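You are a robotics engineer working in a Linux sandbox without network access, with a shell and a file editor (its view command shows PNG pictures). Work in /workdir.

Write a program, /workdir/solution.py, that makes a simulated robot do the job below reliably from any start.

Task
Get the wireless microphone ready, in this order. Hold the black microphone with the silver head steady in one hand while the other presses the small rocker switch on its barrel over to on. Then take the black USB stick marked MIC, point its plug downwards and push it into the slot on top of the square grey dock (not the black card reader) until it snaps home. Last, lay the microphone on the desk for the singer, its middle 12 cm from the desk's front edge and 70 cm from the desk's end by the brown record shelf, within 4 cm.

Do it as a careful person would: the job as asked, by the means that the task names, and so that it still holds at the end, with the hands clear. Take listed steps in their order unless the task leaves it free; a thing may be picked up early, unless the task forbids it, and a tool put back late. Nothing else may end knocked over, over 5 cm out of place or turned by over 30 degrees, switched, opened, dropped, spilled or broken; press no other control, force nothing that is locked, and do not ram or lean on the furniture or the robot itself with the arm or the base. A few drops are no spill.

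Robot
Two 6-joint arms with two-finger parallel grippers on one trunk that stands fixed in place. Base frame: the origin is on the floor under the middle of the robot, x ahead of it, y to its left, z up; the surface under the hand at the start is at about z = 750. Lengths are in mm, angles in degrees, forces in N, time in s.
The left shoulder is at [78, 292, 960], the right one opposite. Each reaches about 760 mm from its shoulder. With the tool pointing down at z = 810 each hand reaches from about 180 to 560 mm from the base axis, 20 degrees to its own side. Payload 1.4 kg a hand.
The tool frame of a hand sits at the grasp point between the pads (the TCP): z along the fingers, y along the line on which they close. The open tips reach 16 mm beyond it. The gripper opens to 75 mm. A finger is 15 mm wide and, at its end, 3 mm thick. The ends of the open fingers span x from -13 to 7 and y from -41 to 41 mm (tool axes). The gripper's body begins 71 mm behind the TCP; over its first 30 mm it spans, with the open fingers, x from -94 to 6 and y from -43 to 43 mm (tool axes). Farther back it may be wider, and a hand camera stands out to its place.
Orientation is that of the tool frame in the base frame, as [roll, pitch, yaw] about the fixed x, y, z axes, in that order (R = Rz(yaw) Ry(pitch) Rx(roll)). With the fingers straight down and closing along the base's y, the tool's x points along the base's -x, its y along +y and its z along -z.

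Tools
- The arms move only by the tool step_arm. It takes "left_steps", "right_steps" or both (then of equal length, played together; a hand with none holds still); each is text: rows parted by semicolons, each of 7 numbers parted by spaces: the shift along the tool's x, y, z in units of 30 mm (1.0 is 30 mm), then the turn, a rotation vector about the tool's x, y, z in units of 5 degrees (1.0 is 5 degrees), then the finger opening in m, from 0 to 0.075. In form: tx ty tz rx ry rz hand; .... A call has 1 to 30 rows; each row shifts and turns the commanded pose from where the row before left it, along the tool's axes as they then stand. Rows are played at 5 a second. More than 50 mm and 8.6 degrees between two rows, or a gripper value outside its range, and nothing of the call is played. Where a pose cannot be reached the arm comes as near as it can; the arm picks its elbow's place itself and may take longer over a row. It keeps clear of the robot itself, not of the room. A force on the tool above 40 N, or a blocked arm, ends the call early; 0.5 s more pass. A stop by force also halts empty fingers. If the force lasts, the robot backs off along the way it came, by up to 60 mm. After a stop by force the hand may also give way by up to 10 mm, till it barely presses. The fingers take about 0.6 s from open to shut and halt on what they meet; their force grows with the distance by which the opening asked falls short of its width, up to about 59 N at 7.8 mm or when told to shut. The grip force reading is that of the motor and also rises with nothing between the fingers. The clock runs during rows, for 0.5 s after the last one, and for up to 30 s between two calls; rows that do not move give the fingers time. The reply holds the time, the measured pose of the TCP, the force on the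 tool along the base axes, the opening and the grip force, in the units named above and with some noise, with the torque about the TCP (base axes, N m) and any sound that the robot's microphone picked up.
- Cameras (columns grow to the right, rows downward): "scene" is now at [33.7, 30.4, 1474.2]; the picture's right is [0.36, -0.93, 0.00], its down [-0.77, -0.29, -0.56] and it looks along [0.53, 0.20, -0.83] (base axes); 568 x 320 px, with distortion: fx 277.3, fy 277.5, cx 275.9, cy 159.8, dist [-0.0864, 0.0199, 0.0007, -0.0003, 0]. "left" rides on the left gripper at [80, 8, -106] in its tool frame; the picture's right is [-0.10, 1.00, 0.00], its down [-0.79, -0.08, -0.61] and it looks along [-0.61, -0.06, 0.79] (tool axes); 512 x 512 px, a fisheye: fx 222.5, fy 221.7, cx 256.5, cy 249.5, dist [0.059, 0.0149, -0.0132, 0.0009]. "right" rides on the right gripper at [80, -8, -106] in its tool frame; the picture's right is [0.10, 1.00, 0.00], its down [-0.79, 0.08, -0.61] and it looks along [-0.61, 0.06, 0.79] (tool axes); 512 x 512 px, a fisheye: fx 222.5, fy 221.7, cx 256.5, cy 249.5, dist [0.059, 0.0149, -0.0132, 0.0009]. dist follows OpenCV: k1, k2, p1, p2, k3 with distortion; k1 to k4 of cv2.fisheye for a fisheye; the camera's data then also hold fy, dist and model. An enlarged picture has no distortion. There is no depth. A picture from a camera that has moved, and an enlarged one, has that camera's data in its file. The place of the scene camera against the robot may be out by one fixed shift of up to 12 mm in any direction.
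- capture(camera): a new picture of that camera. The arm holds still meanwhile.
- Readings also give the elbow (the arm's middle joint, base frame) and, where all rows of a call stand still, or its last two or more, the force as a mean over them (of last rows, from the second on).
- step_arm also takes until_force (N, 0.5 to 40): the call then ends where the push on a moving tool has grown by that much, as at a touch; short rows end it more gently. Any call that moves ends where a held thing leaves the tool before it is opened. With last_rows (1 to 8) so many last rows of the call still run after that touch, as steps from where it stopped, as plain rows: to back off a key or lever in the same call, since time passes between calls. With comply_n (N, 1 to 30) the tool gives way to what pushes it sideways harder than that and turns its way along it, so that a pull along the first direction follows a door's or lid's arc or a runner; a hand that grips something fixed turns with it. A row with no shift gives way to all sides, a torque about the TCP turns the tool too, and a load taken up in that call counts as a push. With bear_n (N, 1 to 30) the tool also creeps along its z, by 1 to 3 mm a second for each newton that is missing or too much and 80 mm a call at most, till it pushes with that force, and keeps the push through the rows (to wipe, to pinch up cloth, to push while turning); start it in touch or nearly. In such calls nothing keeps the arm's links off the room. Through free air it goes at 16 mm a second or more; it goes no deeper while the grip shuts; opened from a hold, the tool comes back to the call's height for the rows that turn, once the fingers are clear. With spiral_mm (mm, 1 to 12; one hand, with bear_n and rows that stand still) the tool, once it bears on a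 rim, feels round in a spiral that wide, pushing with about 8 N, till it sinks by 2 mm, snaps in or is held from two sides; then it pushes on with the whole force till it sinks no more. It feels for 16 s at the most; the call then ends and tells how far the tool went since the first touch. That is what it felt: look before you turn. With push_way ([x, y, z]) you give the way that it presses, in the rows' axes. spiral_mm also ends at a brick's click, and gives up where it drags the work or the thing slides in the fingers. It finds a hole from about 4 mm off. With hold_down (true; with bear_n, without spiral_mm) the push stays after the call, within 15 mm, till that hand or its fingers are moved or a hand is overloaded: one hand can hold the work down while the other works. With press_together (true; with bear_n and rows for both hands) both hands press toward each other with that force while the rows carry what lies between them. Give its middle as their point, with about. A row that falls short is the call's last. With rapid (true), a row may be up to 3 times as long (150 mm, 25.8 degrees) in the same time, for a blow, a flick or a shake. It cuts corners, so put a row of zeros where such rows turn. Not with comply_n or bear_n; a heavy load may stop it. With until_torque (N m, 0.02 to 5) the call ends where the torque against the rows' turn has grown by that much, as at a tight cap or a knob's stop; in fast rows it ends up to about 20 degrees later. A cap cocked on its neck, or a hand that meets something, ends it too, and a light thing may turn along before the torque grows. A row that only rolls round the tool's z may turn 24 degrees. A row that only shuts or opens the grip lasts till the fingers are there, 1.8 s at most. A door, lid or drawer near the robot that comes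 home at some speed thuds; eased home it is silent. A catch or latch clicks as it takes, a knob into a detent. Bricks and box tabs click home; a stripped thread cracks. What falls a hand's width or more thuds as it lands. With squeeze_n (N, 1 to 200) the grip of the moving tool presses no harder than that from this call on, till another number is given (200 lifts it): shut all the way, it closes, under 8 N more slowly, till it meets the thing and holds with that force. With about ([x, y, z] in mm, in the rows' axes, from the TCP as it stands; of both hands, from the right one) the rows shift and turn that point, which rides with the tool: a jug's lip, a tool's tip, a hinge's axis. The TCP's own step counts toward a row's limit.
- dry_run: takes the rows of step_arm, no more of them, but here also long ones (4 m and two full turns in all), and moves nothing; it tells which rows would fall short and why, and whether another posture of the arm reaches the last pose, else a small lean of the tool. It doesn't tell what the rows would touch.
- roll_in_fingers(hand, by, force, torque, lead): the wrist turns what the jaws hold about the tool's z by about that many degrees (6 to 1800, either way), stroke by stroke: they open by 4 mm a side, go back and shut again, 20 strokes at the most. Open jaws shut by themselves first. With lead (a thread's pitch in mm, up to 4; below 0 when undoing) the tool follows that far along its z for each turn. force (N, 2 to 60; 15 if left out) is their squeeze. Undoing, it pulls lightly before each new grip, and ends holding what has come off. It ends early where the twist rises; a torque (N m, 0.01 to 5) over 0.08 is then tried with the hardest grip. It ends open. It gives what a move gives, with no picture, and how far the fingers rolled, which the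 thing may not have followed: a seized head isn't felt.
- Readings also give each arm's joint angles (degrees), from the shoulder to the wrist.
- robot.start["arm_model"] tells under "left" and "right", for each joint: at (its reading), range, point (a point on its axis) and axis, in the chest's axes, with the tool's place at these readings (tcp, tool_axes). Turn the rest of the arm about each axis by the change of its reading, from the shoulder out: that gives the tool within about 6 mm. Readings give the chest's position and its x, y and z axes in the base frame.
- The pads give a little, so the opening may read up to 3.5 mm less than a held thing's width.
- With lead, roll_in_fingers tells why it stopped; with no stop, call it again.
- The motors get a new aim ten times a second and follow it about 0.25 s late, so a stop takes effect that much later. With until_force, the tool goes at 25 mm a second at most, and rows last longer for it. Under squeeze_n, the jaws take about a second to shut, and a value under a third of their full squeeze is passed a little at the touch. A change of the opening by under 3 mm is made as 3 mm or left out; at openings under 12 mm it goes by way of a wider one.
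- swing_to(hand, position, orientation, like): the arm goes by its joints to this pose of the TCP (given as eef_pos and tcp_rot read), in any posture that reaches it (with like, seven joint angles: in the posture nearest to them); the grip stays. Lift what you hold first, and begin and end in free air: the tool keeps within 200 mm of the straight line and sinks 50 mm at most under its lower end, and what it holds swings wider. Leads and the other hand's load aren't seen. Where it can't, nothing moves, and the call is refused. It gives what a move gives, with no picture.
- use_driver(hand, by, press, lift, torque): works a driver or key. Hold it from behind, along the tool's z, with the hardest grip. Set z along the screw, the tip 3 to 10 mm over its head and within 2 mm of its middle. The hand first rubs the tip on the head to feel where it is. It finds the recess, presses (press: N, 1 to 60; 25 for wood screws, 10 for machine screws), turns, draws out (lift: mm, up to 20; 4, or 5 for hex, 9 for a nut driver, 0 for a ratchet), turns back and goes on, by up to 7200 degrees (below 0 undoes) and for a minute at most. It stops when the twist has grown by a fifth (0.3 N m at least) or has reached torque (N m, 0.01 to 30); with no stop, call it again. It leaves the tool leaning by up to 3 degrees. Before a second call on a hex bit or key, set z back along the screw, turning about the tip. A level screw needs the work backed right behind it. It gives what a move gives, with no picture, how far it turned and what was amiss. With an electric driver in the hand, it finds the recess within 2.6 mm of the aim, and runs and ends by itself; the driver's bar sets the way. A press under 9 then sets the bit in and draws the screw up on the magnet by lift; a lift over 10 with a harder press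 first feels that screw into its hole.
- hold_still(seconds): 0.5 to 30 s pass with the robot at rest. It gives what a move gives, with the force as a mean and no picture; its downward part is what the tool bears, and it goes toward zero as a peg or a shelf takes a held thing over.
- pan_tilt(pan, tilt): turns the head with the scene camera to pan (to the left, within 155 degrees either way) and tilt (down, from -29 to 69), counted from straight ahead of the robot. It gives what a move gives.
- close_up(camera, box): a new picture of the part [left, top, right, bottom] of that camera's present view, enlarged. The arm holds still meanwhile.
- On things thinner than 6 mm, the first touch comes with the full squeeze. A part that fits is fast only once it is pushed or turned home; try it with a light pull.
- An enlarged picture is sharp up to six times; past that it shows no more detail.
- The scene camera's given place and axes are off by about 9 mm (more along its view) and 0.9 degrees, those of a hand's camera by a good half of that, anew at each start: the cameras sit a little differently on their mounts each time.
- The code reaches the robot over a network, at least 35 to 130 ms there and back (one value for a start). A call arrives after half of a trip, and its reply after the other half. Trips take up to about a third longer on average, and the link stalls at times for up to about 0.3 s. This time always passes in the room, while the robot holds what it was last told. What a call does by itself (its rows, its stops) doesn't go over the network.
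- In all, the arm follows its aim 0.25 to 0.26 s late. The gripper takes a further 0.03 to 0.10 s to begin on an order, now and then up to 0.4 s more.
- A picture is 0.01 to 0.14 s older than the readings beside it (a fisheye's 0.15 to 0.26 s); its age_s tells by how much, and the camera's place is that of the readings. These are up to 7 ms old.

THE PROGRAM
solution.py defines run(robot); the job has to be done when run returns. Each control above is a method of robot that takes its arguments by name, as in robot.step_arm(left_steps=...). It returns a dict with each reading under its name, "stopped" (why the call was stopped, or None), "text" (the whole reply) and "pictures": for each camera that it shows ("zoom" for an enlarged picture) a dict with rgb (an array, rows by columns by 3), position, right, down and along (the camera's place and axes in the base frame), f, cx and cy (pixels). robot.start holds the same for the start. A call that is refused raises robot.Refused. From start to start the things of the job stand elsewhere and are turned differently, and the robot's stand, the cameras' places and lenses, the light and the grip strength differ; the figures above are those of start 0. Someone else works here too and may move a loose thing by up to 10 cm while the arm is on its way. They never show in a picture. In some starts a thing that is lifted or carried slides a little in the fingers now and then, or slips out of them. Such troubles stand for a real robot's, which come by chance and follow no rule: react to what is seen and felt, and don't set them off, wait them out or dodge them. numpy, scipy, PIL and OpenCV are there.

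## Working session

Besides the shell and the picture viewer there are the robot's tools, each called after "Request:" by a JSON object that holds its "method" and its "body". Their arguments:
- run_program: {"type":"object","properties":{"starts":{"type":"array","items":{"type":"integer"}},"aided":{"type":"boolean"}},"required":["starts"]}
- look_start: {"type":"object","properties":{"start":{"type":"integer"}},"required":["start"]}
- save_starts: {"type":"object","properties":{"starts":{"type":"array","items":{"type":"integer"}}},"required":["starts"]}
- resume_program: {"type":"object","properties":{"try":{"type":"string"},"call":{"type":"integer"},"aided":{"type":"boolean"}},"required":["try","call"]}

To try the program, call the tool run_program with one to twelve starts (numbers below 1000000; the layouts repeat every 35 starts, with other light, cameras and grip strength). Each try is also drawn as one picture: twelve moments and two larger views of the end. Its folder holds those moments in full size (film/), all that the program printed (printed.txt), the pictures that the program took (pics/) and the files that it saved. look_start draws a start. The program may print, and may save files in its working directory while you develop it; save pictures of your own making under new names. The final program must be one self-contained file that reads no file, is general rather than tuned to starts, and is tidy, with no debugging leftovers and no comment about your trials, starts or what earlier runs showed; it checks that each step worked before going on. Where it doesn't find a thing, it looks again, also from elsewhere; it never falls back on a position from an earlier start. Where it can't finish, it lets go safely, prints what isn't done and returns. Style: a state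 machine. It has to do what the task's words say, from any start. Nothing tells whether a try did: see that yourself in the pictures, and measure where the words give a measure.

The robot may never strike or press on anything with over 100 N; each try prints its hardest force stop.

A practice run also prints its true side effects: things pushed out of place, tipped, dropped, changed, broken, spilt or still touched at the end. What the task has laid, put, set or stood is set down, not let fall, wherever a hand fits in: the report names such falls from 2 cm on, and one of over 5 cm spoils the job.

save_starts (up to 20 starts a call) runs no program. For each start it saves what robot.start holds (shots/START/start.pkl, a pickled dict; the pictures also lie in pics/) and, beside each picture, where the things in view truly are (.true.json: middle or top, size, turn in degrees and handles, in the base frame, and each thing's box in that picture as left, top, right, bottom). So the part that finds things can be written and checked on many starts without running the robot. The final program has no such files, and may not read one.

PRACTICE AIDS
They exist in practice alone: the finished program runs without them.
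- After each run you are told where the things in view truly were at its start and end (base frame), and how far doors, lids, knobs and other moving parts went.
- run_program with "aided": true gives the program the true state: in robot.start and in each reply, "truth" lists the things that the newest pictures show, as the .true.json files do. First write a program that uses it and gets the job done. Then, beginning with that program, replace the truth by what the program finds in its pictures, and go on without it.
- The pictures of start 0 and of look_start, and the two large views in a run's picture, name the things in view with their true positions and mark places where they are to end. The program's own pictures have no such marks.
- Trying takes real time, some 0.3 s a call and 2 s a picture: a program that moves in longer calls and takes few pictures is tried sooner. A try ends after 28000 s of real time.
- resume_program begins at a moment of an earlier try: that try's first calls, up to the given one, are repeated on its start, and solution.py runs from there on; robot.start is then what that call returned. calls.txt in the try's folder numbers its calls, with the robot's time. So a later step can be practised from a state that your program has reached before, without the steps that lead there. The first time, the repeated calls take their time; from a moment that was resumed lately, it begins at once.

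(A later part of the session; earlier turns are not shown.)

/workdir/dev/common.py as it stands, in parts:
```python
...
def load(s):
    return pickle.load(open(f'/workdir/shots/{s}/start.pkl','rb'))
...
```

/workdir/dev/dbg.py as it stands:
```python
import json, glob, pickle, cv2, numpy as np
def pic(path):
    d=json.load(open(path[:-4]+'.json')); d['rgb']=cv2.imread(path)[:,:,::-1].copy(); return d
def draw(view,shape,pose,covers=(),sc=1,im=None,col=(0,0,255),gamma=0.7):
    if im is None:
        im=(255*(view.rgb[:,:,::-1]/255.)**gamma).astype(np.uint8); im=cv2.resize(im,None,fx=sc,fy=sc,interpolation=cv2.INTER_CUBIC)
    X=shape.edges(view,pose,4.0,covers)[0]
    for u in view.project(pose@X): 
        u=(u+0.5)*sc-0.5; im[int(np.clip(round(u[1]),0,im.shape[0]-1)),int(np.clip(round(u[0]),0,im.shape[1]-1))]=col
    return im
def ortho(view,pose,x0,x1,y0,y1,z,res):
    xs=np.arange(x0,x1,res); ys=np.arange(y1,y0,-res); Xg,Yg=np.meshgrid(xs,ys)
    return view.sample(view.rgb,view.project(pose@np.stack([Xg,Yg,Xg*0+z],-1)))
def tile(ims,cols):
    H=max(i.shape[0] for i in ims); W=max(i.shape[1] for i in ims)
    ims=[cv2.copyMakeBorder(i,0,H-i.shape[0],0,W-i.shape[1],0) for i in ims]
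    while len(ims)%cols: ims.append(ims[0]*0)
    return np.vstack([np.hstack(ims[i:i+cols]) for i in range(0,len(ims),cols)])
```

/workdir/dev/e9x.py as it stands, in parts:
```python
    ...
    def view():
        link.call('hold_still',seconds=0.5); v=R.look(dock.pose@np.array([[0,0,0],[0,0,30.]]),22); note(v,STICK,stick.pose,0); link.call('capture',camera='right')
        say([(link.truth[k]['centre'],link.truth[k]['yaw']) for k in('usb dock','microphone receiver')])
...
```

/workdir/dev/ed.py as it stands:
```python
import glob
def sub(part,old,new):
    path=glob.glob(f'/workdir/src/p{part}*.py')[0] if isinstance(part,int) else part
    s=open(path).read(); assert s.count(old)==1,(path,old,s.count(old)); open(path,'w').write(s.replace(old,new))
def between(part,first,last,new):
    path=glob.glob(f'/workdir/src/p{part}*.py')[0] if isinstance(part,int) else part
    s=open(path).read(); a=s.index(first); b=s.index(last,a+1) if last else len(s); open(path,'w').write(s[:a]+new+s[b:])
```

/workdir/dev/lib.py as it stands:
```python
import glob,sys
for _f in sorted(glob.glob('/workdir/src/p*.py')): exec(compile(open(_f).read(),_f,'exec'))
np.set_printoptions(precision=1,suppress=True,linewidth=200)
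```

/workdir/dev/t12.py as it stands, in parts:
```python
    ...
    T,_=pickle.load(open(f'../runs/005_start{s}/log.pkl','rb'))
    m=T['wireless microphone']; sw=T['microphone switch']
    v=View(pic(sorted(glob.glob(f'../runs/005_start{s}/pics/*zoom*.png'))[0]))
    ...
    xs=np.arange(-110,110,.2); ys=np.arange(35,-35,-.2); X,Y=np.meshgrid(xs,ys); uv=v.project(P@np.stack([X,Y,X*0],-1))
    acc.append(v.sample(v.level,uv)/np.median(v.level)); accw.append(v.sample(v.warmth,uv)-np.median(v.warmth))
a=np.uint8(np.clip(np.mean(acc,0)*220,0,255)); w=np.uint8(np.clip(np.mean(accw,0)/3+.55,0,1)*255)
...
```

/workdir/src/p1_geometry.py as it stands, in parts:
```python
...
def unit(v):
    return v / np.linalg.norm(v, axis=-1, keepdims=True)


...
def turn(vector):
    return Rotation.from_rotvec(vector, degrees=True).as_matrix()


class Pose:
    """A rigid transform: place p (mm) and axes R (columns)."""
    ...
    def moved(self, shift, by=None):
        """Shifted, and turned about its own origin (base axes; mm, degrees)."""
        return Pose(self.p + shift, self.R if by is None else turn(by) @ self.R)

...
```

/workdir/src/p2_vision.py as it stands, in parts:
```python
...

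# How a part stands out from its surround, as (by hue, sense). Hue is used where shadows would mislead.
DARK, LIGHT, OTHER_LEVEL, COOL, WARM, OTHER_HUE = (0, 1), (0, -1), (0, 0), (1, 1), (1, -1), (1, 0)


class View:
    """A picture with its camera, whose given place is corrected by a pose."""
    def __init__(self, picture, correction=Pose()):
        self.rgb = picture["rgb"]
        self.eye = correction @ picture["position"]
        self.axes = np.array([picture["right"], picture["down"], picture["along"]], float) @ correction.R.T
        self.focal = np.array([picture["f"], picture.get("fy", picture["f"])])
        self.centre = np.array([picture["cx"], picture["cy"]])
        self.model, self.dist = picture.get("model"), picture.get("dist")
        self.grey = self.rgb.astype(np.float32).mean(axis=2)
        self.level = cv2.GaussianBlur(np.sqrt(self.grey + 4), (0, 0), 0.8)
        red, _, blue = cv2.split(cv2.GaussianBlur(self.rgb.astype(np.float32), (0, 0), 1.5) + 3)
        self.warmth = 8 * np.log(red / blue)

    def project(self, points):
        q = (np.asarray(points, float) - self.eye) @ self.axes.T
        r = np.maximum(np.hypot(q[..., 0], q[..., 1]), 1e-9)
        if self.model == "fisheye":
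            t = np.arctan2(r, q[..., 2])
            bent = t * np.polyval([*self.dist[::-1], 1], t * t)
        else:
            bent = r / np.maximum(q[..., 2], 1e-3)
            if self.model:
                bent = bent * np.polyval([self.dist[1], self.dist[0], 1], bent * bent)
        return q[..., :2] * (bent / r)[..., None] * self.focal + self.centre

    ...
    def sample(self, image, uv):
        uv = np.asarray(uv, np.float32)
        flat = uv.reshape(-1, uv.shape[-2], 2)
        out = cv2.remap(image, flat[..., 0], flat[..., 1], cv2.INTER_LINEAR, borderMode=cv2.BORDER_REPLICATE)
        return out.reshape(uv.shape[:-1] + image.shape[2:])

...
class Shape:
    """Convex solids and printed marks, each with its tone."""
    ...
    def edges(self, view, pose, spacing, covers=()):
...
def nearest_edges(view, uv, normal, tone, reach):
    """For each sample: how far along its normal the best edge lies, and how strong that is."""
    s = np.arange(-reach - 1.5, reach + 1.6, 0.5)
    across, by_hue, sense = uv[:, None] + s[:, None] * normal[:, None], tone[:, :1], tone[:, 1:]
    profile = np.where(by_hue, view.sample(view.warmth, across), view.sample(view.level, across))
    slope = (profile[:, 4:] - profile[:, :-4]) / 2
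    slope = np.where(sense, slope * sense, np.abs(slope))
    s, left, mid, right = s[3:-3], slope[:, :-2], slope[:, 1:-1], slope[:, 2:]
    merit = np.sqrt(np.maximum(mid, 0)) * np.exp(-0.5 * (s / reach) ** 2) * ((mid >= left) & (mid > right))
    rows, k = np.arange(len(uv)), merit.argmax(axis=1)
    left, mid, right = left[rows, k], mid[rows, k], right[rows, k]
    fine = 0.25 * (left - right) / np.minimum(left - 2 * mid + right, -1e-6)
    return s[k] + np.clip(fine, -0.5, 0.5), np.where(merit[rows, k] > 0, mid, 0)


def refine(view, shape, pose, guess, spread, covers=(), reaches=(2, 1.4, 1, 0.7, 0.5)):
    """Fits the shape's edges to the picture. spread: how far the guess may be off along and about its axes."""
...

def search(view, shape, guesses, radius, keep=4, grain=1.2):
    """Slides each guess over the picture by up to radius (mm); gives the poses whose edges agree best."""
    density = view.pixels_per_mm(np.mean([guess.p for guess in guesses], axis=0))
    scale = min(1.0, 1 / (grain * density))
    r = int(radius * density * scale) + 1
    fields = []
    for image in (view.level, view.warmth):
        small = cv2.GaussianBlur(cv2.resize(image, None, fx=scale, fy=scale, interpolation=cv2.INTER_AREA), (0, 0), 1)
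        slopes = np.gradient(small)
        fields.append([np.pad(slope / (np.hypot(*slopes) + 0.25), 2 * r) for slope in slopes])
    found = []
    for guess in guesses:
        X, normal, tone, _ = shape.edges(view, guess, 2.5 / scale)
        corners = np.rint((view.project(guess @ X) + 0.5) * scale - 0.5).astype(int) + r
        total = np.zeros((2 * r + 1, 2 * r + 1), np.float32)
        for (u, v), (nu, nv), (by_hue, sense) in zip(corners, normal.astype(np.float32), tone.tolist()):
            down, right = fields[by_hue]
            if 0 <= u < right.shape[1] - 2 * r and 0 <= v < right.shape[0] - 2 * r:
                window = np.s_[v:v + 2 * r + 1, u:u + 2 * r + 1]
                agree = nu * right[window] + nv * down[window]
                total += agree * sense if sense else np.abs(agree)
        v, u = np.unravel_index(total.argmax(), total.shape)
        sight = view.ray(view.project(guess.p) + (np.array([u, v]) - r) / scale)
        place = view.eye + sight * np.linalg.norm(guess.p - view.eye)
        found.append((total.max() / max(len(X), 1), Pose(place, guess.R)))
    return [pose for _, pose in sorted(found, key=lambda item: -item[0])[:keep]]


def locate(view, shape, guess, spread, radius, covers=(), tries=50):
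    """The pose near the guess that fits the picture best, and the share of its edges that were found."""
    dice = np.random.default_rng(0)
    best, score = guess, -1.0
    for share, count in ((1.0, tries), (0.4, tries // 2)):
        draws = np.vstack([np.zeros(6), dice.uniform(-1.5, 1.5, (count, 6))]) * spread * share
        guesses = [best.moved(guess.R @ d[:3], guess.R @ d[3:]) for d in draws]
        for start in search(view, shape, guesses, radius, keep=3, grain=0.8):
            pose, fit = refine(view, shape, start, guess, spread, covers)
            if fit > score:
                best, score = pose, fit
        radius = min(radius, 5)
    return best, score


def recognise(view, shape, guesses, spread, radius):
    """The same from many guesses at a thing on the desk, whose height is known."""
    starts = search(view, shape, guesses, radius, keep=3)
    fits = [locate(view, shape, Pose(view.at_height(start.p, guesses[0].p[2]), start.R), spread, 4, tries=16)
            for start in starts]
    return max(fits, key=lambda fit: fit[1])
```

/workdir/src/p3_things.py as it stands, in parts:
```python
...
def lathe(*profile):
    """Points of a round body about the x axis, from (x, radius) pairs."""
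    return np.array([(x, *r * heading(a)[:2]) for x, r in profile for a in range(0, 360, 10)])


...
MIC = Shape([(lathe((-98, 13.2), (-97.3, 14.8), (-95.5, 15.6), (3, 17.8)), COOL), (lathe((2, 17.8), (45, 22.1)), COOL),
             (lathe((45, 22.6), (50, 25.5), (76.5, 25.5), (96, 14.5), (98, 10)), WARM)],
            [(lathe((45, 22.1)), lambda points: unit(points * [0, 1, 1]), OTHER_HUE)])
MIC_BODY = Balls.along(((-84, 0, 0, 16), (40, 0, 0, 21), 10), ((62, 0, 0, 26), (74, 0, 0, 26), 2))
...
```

View /workdir/dev/v.png

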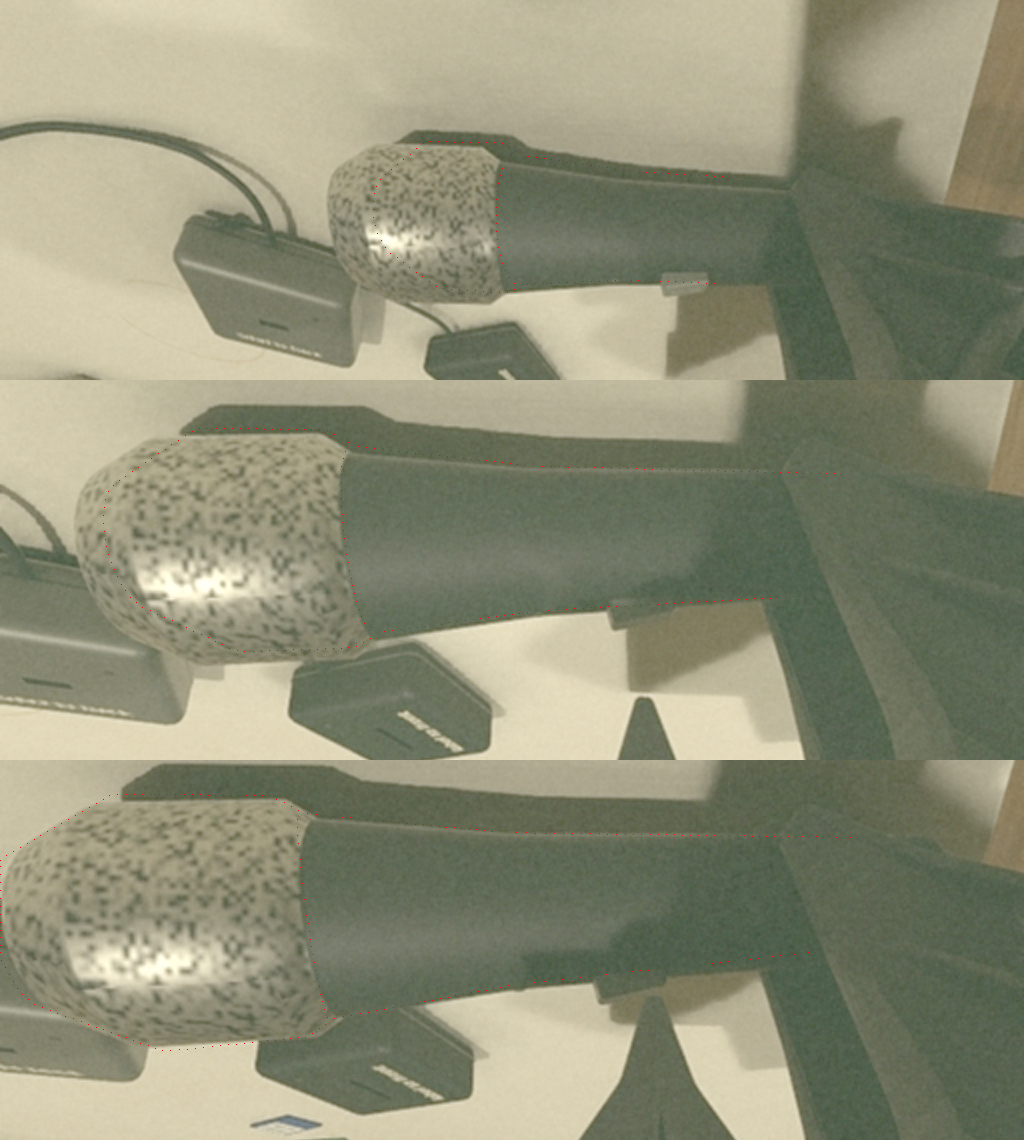

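```bash
cd /workdir/dev && sed -i "s/sw=T\['microphone switch'\]/sw=T.get('microphone switch',m)/; /if s==1: print/d" t12.py && python3 t12.py
```

```text
1 0.45 [-8.7  0.7 -0.5] -70.9 -135.0 [-22.6   1.8  16.7]
2 0.45 [ 16.3 -11.8  -0.5] -68.1 -135.0 [-0. -0.  0.]
3 0.42 [12.8 -3.9 -0.5] -68.2 -135.0 [0. 0. 0.]
4 0.49 [11.9  7.6 -0.5] -70.0 -135.0 [-21.3   2.8  16.5]
5 0.38 [ 12.5 -23.4  -0.5] -69.2 -135.0 [-22.4   2.5  16.7]
6 0.43 [10.8  2.8 -0.5] -68.3 -135.0 [-21.5   2.5  16.7]
7 0.42 [16.5 14.9 -0.5] -71.4 -135.0 [0. 0. 0.]
8 0.43 [ 18.7 -14.1  -0.5] -68.0 -135.0 [-0. -0.  0.]
9 0.43 [-11.6   2.9  -0.5] -67.2 -135.0 [-0. -0.  0.]
10 0.44 [-5.6 -9.  -0.5] -70.6 -135.0 [-22.5   2.   16.7]
11 0.47 [26.   1.9 -0.5] -68.0 -135.0 [-21.6   2.7  16.4]
12 0.4 [-3.7 -4.9 -0.5] -70.4 -135.0 [-21.6   1.7  16.6]
```

View /workdir/dev/v.png

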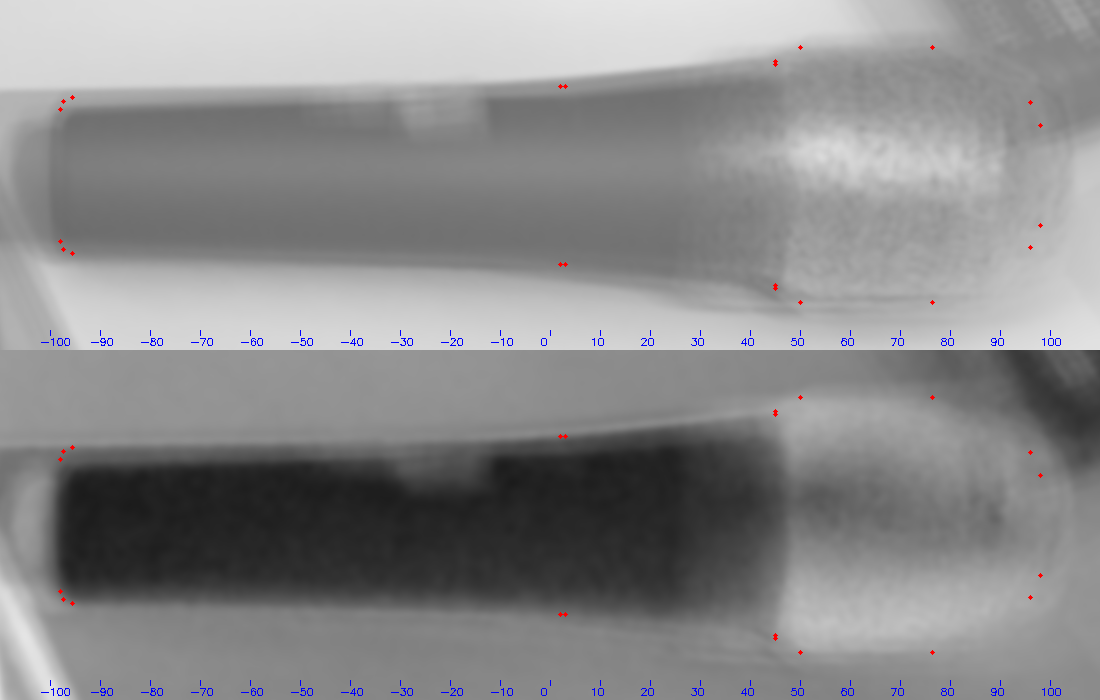

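```bash
cd /workdir/dev && cat > /tmp/ed1.py <<'EOF'
from ed import *
sub(2,'''# How a part stands out from its surround, as (by hue, sense). Hue is used where shadows would mislead.
DARK, LIGHT, OTHER_LEVEL, COOL, WARM, OTHER_HUE = (0, 1), (0, -1), (0, 0), (1, 1), (1, -1), (1, 0)
''','''# How a part stands out from its surround, as (layer of the view, sense).
DARK, LIGHT, EITHER, BLACK, BY_BLACK = (0, 1), (0, -1), (0, 0), (1, 1), (1, 0)
''')
between(2,'''        red, _, blue =''','''    def project''','''        self.layers = self.level, self.unshadowed()

    def unshadowed(self):
        """A layer in which only black things are dark: shadows keep the desk's warm hue."""
        red, _, blue = cv2.split(cv2.GaussianBlur(self.rgb.astype(np.float32), (0, 0), 1.5) + 3)
        hue, lit = np.log(red / blue), np.percentile(self.level, 85)
        warm = 1.25 + (hue - np.median(hue[self.level >= lit])) / 0.12
        return 2.5 * cv2.GaussianBlur(np.clip(np.maximum(warm, 3 * self.level / lit - 1.8), 0, 1), (0, 0), 0.6)

''')
sub(2,"across, by_hue, sense =","across, layer, sense =")
sub(2,"np.where(by_hue, view.sample(view.warmth, across), view.sample(view.level, across))","np.choose(layer, [view.sample(image, across) for image in view.layers])")
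sub(2,"in (view.level, view.warmth):","in view.layers:")
sub(2,"(by_hue, sense) in","(layer, sense) in")
sub(2,"fields[by_hue]","fields[layer]")
s=open('../src/p3_things.py').read().replace("COOL","BLACK").replace("WARM","DARK").replace("OTHER_HUE","BY_BLACK"); open('../src/p3_things.py','w').write(s)
EOF
PYTHONPATH=. python3 /tmp/ed1.py; sed -i 's/v.sample(v.warmth,uv)-np.median(v.warmth)/v.sample(v.layers[1],uv)-1.5/' t12.py; python3 t12.py; cp v.png v2.png; cat > t10.py <<'EOF'
from lib import *
import pickle,time
from dbg import *
F=pickle.load(open('../runs/029_start0/fits.pkl','rb')); ims=[]
for k in (2,3,4,6,8,11,13,15,17):
    f=F[k]; v=View(f['pic']); g=Pose(*f['guess']); cv=f['covers']; d=35; a=1+d/9
    M,sc=locate(v,MIC,g,(d/3,d/3,d/3,.1,a,a),d,cv)
    print(k,round(sc,2),M.p,M.R[:,0]*100,'old',f['pose'][0],round(f['score'],2))
    ims.append(draw(v,MIC,M,cv,im=cv2.cvtColor(np.uint8(v.layers[1]*60+v.level*6),cv2.COLOR_GRAY2BGR))[140:400])
cv2.imwrite('v.png',np.vstack([tile(ims,3),cv2.copyMakeBorder(cv2.imread('v2.png'),0,0,0,436,0)]))
EOF
python3 t10.py
```

```text
1 0.6 [-9.8  2.9 -0.5] -71.2 -135.0 [-22.6   1.7  16.6]
2 0.5 [ 18.  -14.5  -0.5] -68.4 -135.0 [0. 0. 0.]
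3 0.43 [ 7.2  7.9 -0.5] -71.0 -135.0 [0. 0. 0.]
4 0.49 [12.1  7.7 -0.5] -70.6 -135.0 [-21.3   2.6  16.5]
5 0.4 [ 5.8 -8.6 -0.5] -71.9 -135.0 [-22.6   1.4  16.6]
6 0.36 [-4.4 55.3 -0.5] 112.5 -135.0 [23.7 -2.9 13.2]
7 0.48 [26.9 -5.1 -0.5] -69.0 -135.0 [0. 0. 0.]
8 0.44 [12.2 -0.3 -0.5] -70.9 -135.0 [0. 0. 0.]
9 0.47 [-15.4  -1.3  -0.5] -68.1 -135.0 [0. 0. 0.]
10 0.0 [-33.9  38.4  -0.5] 120.7 -135.0 [23.8 -6.6 13.4]
11 0.43 [29.9 -9.5 -0.5] -69.2 -135.0 [-21.5   2.2  16.6]
12 0.44 [-10.1  -1.4  -0.5] -69.7 -135.0 [-21.5   2.   16.7]
2 0.78 [573.  118.  763.3] [ 30.9 -94.3  12. ] old [572.4 117.7 766.8] 0.72
3 0.64 [548.1 117.3 766.7] [ 33.3 -94.2   2.5] old [549.2 114.5 771.5] 0.56
4 0.54 [505.2  62.  784.1] [ 36.5 -92.4  11.4] old [499.7  61.4 788.4] 0.8
6 0.55 [502.1  38.6 791.5] [ 38.  -91.4  14.4] old [500.2  40.1 793. ] 0.41
8 0.5 [524.6  30.4 785.4] [ 41.2 -89.4  17.8] old [501.1  37.7 791.8] 0.37
11 0.49 [525.1  24.3 786.4] [ 32.8 -92.6  18.8] old [500.9  35.5 792.8] 0.42
13 0.48 [533.8  12.4 799. ] [ 32.5 -91.9  22.2] old [504.2  39.9 795.2] 0.41
15 0.54 [539.9  15.6 793.6] [ 41.3 -89.8  15.3] old [509.2  31.3 807.7] 0.49
17 0.74 [563.4 110.8 767.8] [ 29.7 -95.5   0.3] old [562.3 112.9 774.3] 0.7
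```

View /workdir/dev/v.png

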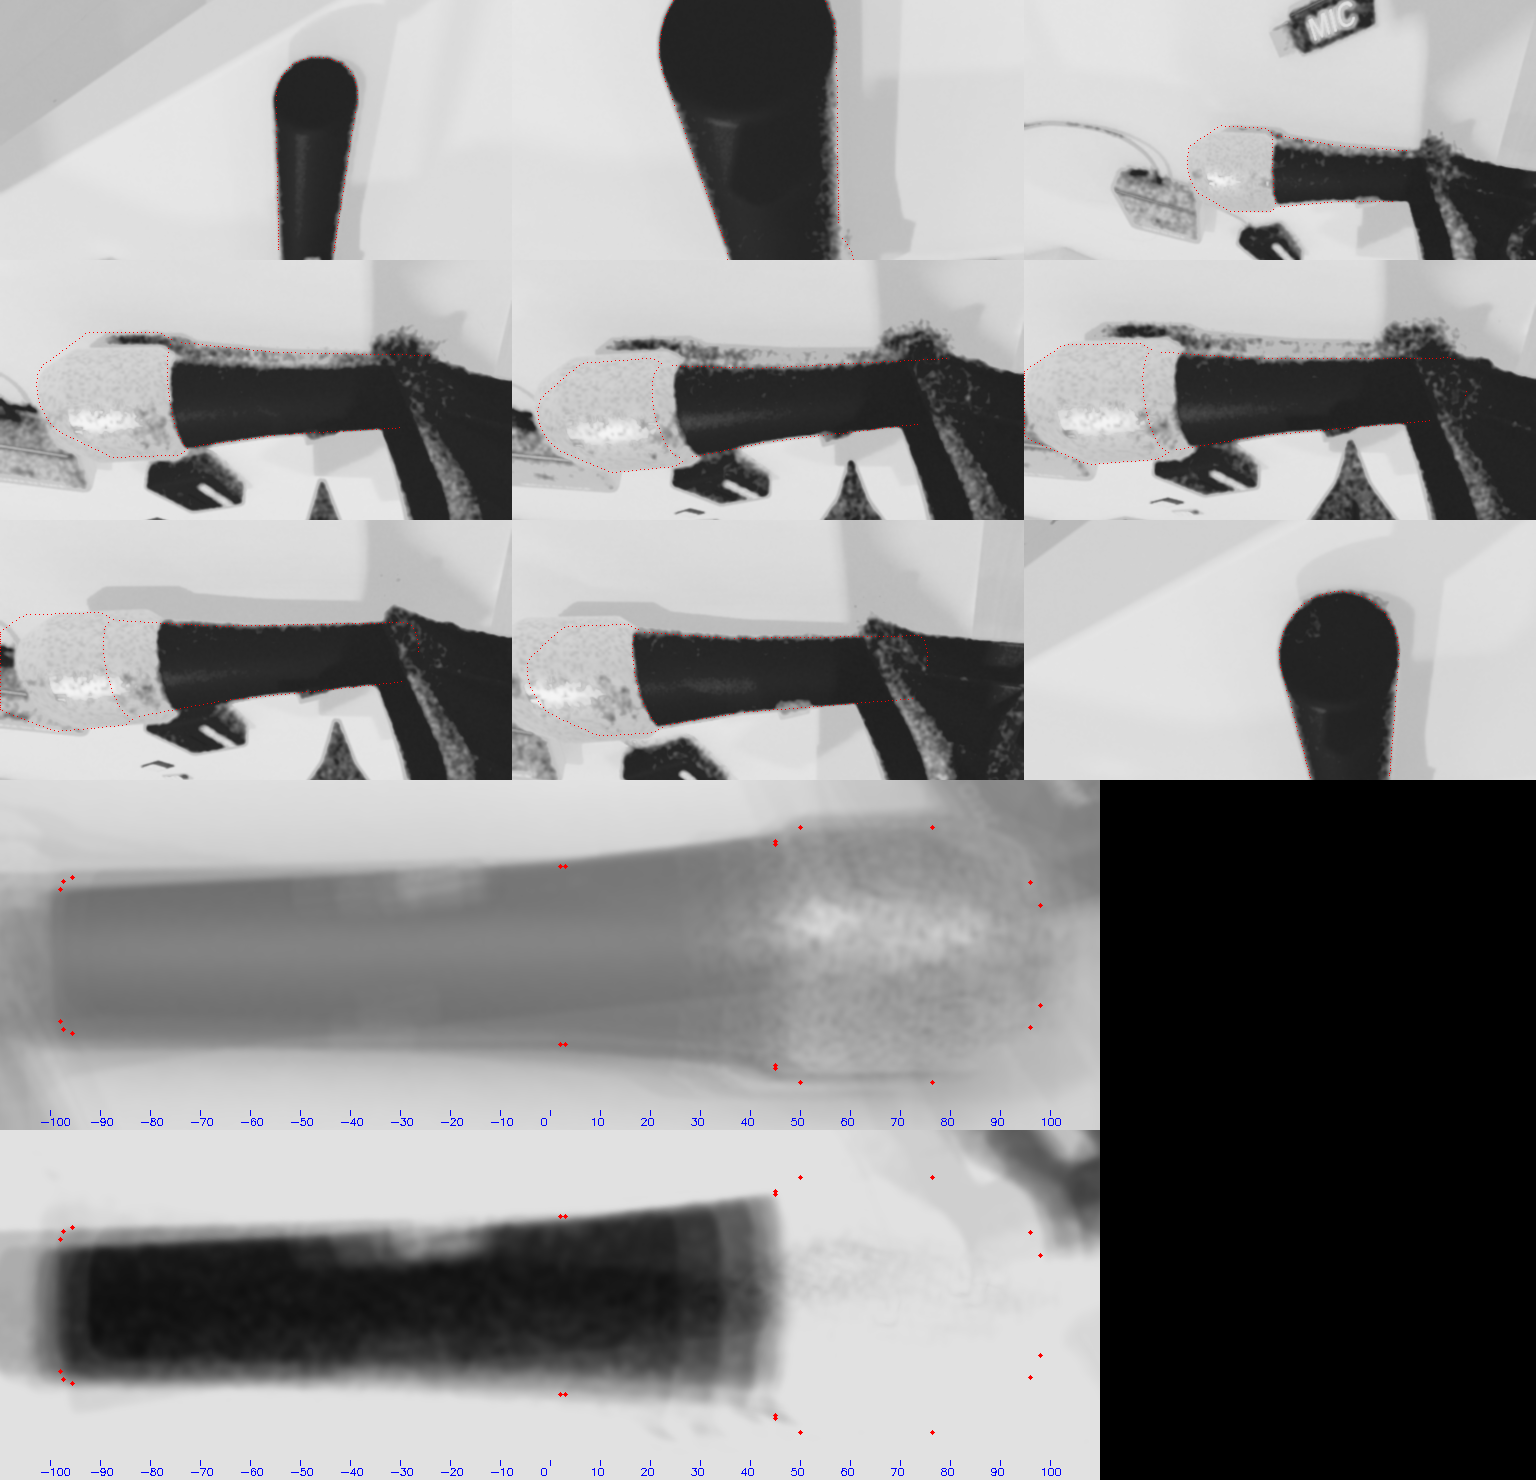

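```bash
cd /workdir/dev && cat > /tmp/ed1.py <<'EOF'
from ed import *
between(3,'MIC = Shape(','MIC_BODY','''MIC = Shape([(lathe((-98, 12.2), (-97.3, 13.7), (-95.5, 14.4), (3, 16.5)), BLACK), (lathe((2, 16.5), (45, 21)), BLACK),
             (lathe((45, 21.5), (50, 25.5), (76.5, 25.5), (96, 14.5), (98, 10)), EITHER)],
            [(lathe((45, 21)), lambda points: unit(points * [0, 1, 1]), BY_BLACK)])
''')
EOF
PYTHONPATH=. python3 /tmp/ed1.py; python3 t12.py; cp v.png v2.png; cat > t10.py <<'EOF'
from lib import *
import pickle,time
from dbg import *
F=pickle.load(open('../runs/029_start0/fits.pkl','rb')); ims=[]
for k in (2,3,4,6,8,11,13,15,17):
    f=F[k]; v=View(f['pic']); g=Pose(*f['guess']); cv=f['covers']; d=35; a=1+d/9
    M,sc=locate(v,MIC,g,(d/3,d/3,d/3,.1,a,a),d,cv)
    print(k,round(sc,2),M.p,M.R[:,0]*100,'old',f['pose'][0],round(f['score'],2))
    ims.append(draw(v,MIC,M,cv,gamma=.5)[140:400])
cv2.imwrite('v.png',np.vstack([tile(ims,3),cv2.copyMakeBorder(cv2.imread('v2.png'),0,0,0,436,0)]))
EOF
python3 t10.py
```

```text
1 0.75 [-9.1  0.6 -0.5] -69.9 -135.0 [-22.4   2.2  16.8]
2 0.74 [12.7 -1.7 -0.5] -68.9 -135.0 [0. 0. 0.]
3 0.64 [ 5.1 12.6 -0.5] -70.5 -135.0 [-0.  0.  0.]
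4 0.73 [17.5  0.6 -0.5] -67.8 -135.0 [-21.3   3.8  16.3]
5 0.7 [  7.7 -10.   -0.5] -69.6 -135.0 [-22.4   2.4  16.8]
6 0.55 [11.7  5.1 -0.5] -70.1 -135.0 [-21.5   1.8  16.8]
7 0.78 [20.1  8.8 -0.5] -69.8 -135.0 [0. 0. 0.]
8 0.67 [17.4 -8.  -0.5] -67.4 -135.0 [0. 0. 0.]
9 0.68 [-10.5  -5.3  -0.5] -67.4 -135.0 [0. 0. 0.]
10 0.61 [-7.6 -9.9 -0.5] -71.2 -135.0 [-22.6   1.7  16.7]
11 0.72 [26.9 -5.7 -0.5] -68.0 -135.0 [-21.6   2.7  16.4]
12 0.56 [  1.5 -18.8  -0.5] -69.4 -135.0 [-21.5   2.1  16.7]
2 0.84 [569.6 126.7 769.8] [ 32.3 -94.4   7.3] old [572.4 117.7 766.8] 0.72
3 0.74 [546.6 125.4 775.7] [ 34.2 -93.7   7.1] old [549.2 114.5 771.5] 0.56
4 0.76 [501.9  61.8 786.3] [ 38.6 -91.8   9.6] old [499.7  61.4 788.4] 0.8
6 0.69 [517.6  39.1 784.4] [ 32.3 -92.6  19.6] old [500.2  40.1 793. ] 0.41
8 0.66 [516.7  38.5 786.4] [ 43.9 -88.6  15.3] old [501.1  37.7 791.8] 0.37
11 0.66 [518.5  35.4 786. ] [ 37.1 -91.5  15.9] old [500.9  35.5 792.8] 0.42
13 0.77 [522.4  31.6 797.1] [ 36.7 -91.1  19. ] old [504.2  39.9 795.2] 0.41
15 0.64 [530.   16.9 801.9] [ 42.  -89.6  14.6] old [509.2  31.3 807.7] 0.49
17 0.8 [561.1 118.7 777.3] [ 30.  -95.2   5.4] old [562.3 112.9 774.3] 0.7
```

View /workdir/dev/v.png

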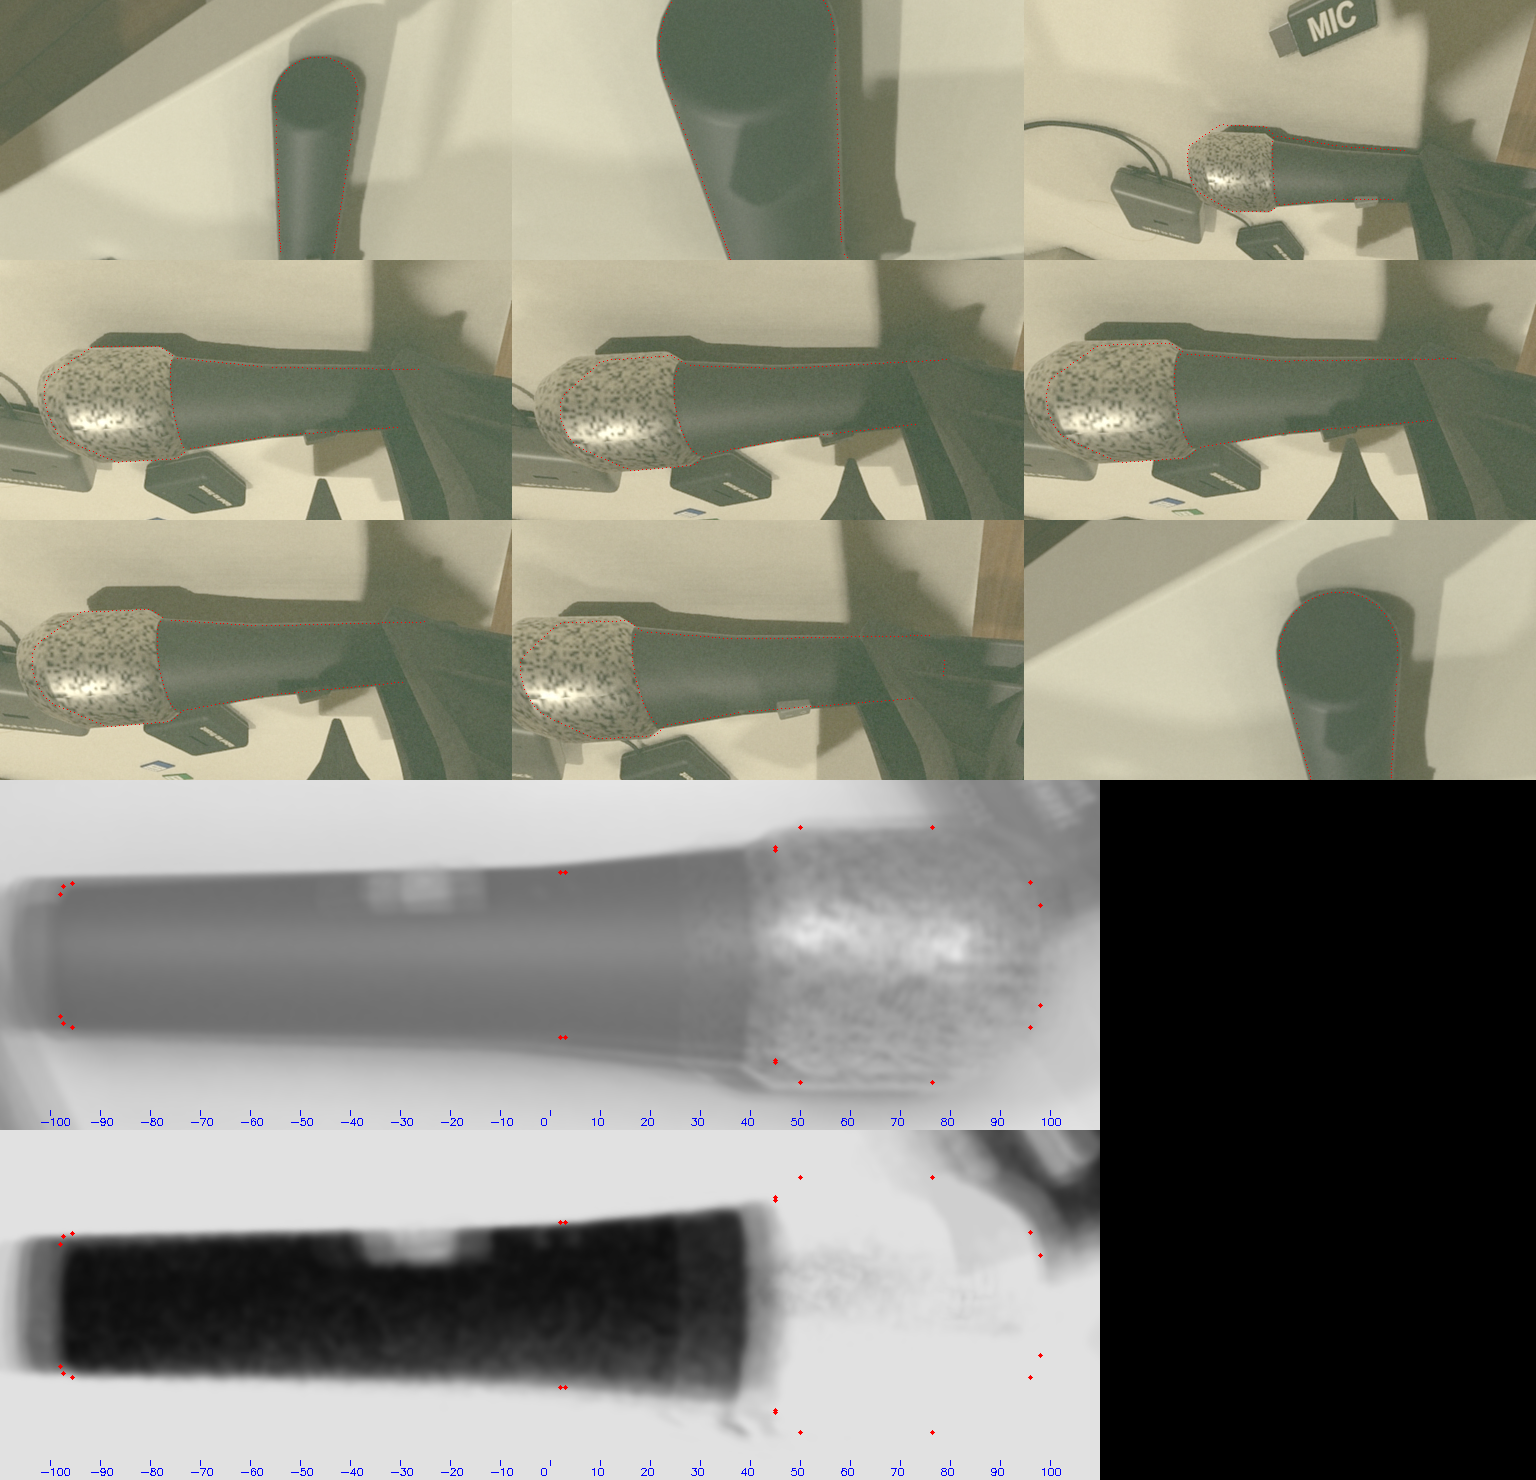

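```bash
cd /workdir/dev && cat > /tmp/ed1.py <<'EOF'
from ed import *
between(3,'MIC = Shape(','MIC_BODY','''MIC = Shape([(lathe((-98, 12.4), (-97.3, 13.9), (-95.5, 14.6), (3, 16.7)), BLACK), (lathe((2, 16.7), (45, 21.2)), BLACK),
             (lathe((45, 22), (50, 25.7), (83, 25.7), (100, 16.5), (105, 7)), EITHER)],
            [(lathe((45, 21.2)), lambda points: unit(points * [0, 1, 1]), BY_BLACK)])
''')
EOF
PYTHONPATH=. python3 /tmp/ed1.py; python3 t12.py; cp v.png v2.png; python3 t10.py
```

```text
1 0.75 [-9.8  2.4 -0.5] -69.7 -135.0 [-22.4   2.3  16.8]
2 0.71 [12.9 -1.8 -0.5] -68.8 -135.0 [-0. -0.  0.]
3 0.61 [ 5.2 12.7 -0.5] -70.5 -135.0 [-0.  0.  0.]
4 0.65 [17.8  0.1 -0.5] -67.7 -135.0 [-21.3   3.8  16.3]
5 0.62 [ 3.8 -4.1 -0.5] -71.2 -135.0 [-22.6   1.7  16.6]
6 0.44 [ 20.1 -10.   -0.5] -69.0 -135.0 [-21.5   2.2  16.7]
7 0.8 [18.5 13.4 -0.5] -69.6 -135.0 [0. 0. 0.]
8 0.59 [16.7 -7.8 -0.5] -68.2 -135.0 [-0. -0.  0.]
9 0.51 [ -6.7 -13.1  -0.5] -67.6 -135.0 [0. 0. 0.]
10 0.56 [-6.  -9.2 -0.5] -70.1 -135.0 [-22.5   2.1  16.7]
11 0.65 [28.8 -9.7 -0.5] -68.6 -135.0 [-21.4   2.4  16.8]
12 0.47 [  1.8 -19.2  -0.5] -69.4 -135.0 [-21.6   2.1  16.6]
2 0.93 [570.4 125.4 768.9] [ 32.4 -94.3   8.1] old [572.4 117.7 766.8] 0.72
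3 0.76 [547.  124.4 775.3] [ 34.2 -93.7   7.3] old [549.2 114.5 771.5] 0.56
4 0.67 [502.9  61.7 785.5] [ 37.7 -92.   10.4] old [499.7  61.4 788.4] 0.8
6 0.64 [517.4  39.6 784.2] [ 35.3 -91.9  17.6] old [500.2  40.1 793. ] 0.41
8 0.72 [519.4  38.3 784.9] [ 42.7 -89.   16.1] old [501.1  37.7 791.8] 0.37
11 0.67 [516.7  35.3 786.5] [ 33.8 -92.5  17.3] old [500.9  35.5 792.8] 0.42
13 0.81 [524.3  31.3 796. ] [ 34.8 -91.5  20.2] old [504.2  39.9 795.2] 0.41
15 0.68 [526.5  16.8 804.6] [ 34.5 -91.2  22.4] old [509.2  31.3 807.7] 0.49
17 0.84 [561.5 117.3 776.1] [ 29.9 -95.3   5.1] old [562.3 112.9 774.3] 0.7
```

View /workdir/dev/v.png

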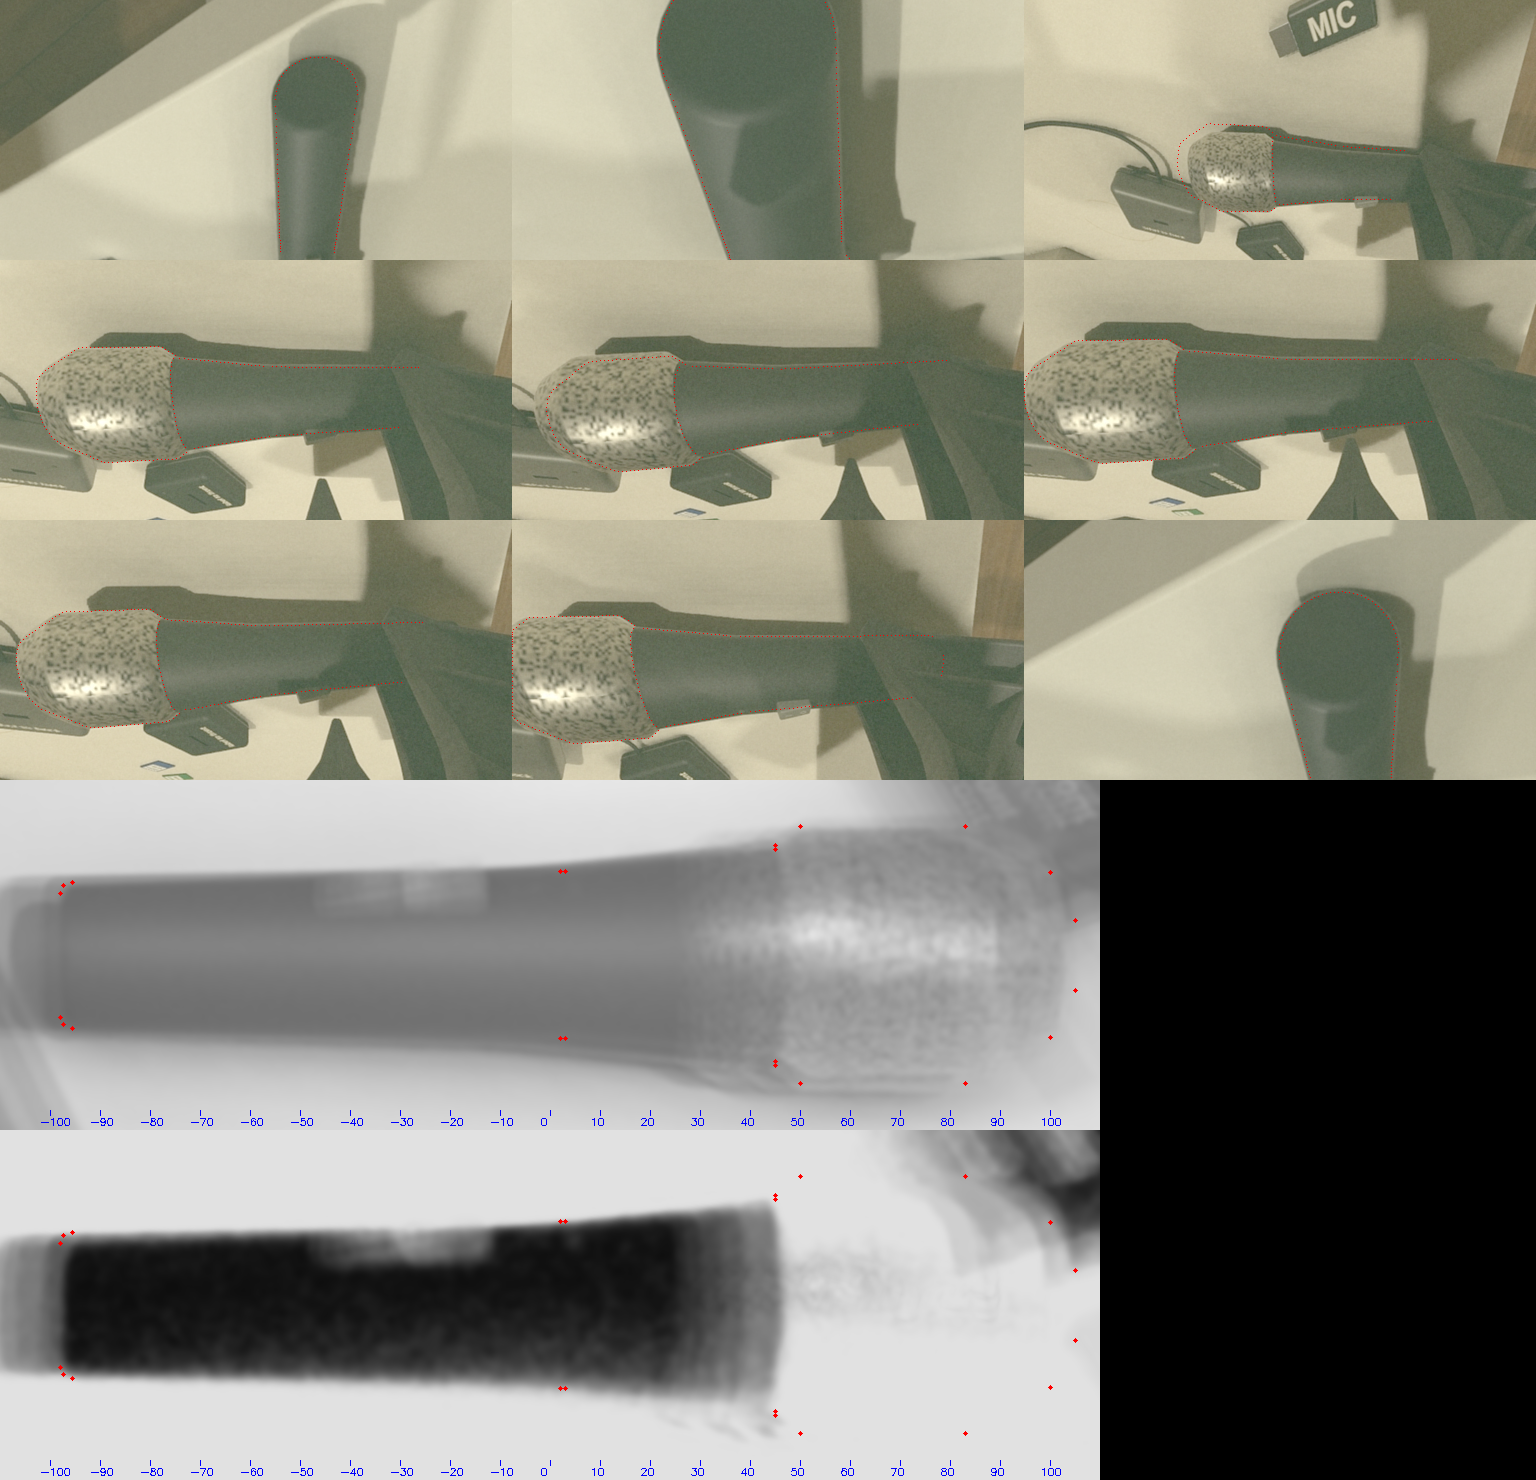

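```bash
cd /workdir/dev && cat > /tmp/ed1.py <<'EOF'
from ed import *
between(2,'def locate(','def recognise','''def locate(view, shape, guess, spread, radius, covers=(), tries=40):
    """The pose near the guess that fits the picture best, and the share of its edges that were found."""
    dice = np.random.default_rng(0)
    best, score = guess, -1.0
    for share, count in ((1.0, tries), (0.6, tries // 2), (0.25, tries // 2)):
        draws = np.vstack([np.zeros(6), dice.uniform(-1.7, 1.7, (count, 6))]) * spread * share
        guesses = [Pose(view.eye + (best.p - view.eye) * (1 + unit(best.p - view.eye) @ guess.R @ d[:3] / view.range(best.p)),
                        turn(guess.R @ d[3:]) @ best.R) for d in draws]
        for start in search(view, shape, guesses, radius, covers, keep=3, grain=0.8):
            pose, fit = refine(view, shape, start, guess, spread, covers)
            if fit > score:
                best, score = pose, fit
    return best, score


''')
sub(2,'''        guesses = [Pose(view.eye + (best.p - view.eye) * (1 + unit(best.p - view.eye) @ guess.R @ d[:3] / view.range(best.p)),
                        turn(guess.R @ d[3:]) @ best.R) for d in draws]
''','''        sight = unit(best.p - view.eye)
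        guesses = [best.moved(sight * (sight @ guess.R @ d[:3]), guess.R @ d[3:]) for d in draws]
''')
sub(2,"def search(view, shape, guesses, radius, keep=4, grain=1.2):","def search(view, shape, guesses, radius, covers=(), keep=3, grain=1.2):")
sub(2,"shape.edges(view, guess, 2.5 / scale)","shape.edges(view, guess, 2.5 / scale, covers)")
sub(2,"covers, keep=3, grain=0.8","covers, grain=0.8")
sub(2,"search(view, shape, guesses, radius, keep=3)","search(view, shape, guesses, radius)")
sub(2,"spread, 4, tries=16)","spread, radius / 3, tries=16)")
EOF
PYTHONPATH=. python3 /tmp/ed1.py; time python3 t12.py; cp v.png v2.png; time python3 t10.py
```

```text
1 0.79 [-10.1   2.7  -0.5] -69.7 -135.0 [-22.5   2.3  16.7]
2 0.74 [11.1 -0.9 -0.5] -68.9 -135.0 [0. 0. 0.]
3 0.65 [ 5.1 12.5 -0.5] -68.9 -135.0 [-0. -0.  0.]
4 0.72 [12.3  8.  -0.5] -67.9 -135.0 [-21.4   3.7  16.1]
5 0.64 [ 4.  -4.4 -0.5] -69.9 -135.0 [-22.4   2.2  16.8]
6 0.53 [13.1  5.7 -0.5] -69.4 -135.0 [-21.4   2.1  16.9]
7 0.85 [18.4 13.4 -0.5] -69.3 -135.0 [0. 0. 0.]
8 0.69 [12.  -0.3 -0.5] -67.9 -135.0 [-0. -0.  0.]
9 0.68 [-12.8   0.6  -0.5] -67.5 -135.0 [0. 0. 0.]
10 0.6 [ -7.7 -10.1  -0.5] -69.4 -135.0 [-22.4   2.4  16.8]
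11 0.72 [24.8 -0.4 -0.5] -68.4 -135.0 [-21.4   2.4  16.8]
12 0.65 [-6.4 -2.6 -0.5] -68.8 -135.0 [-21.6   2.5  16.5]
2 0.93 [570.4 125.3 768.8] [ 32.4 -94.3   8.1] old [572.4 117.7 766.8] 0.72
3 0.76 [547.  124.5 775.3] [ 34.2 -93.7   7.2] old [549.2 114.5 771.5] 0.56
4 0.68 [513.1  63.4 776.3] [ 39.1 -91.4  11. ] old [499.7  61.4 788.4] 0.8
6 0.72 [521.8  40.3 780.9] [ 49.2 -86.8   6.2] old [500.2  40.1 793. ] 0.41
8 0.7 [515.7  38.5 786.4] [ 37.8 -90.6  18.8] old [501.1  37.7 791.8] 0.37
11 0.67 [519.2  35.6 785.5] [ 39.1 -90.9  14.8] old [500.9  35.5 792.8] 0.42
13 0.81 [524.3  31.3 796.1] [ 34.9 -91.5  20.2] old [504.2  39.9 795.2] 0.41
15 0.69 [526.4  16.8 804.6] [ 34.7 -91.1  22.2] old [509.2  31.3 807.7] 0.49
17 0.84 [561.5 117.4 776.1] [ 29.9 -95.3   5.1] old [562.3 112.9 774.3] 0.7
real	0m22.503s
user	0m22.047s
sys	0m0.724s

real	0m9.297s
user	0m9.343s
sys	0m0.152s
```

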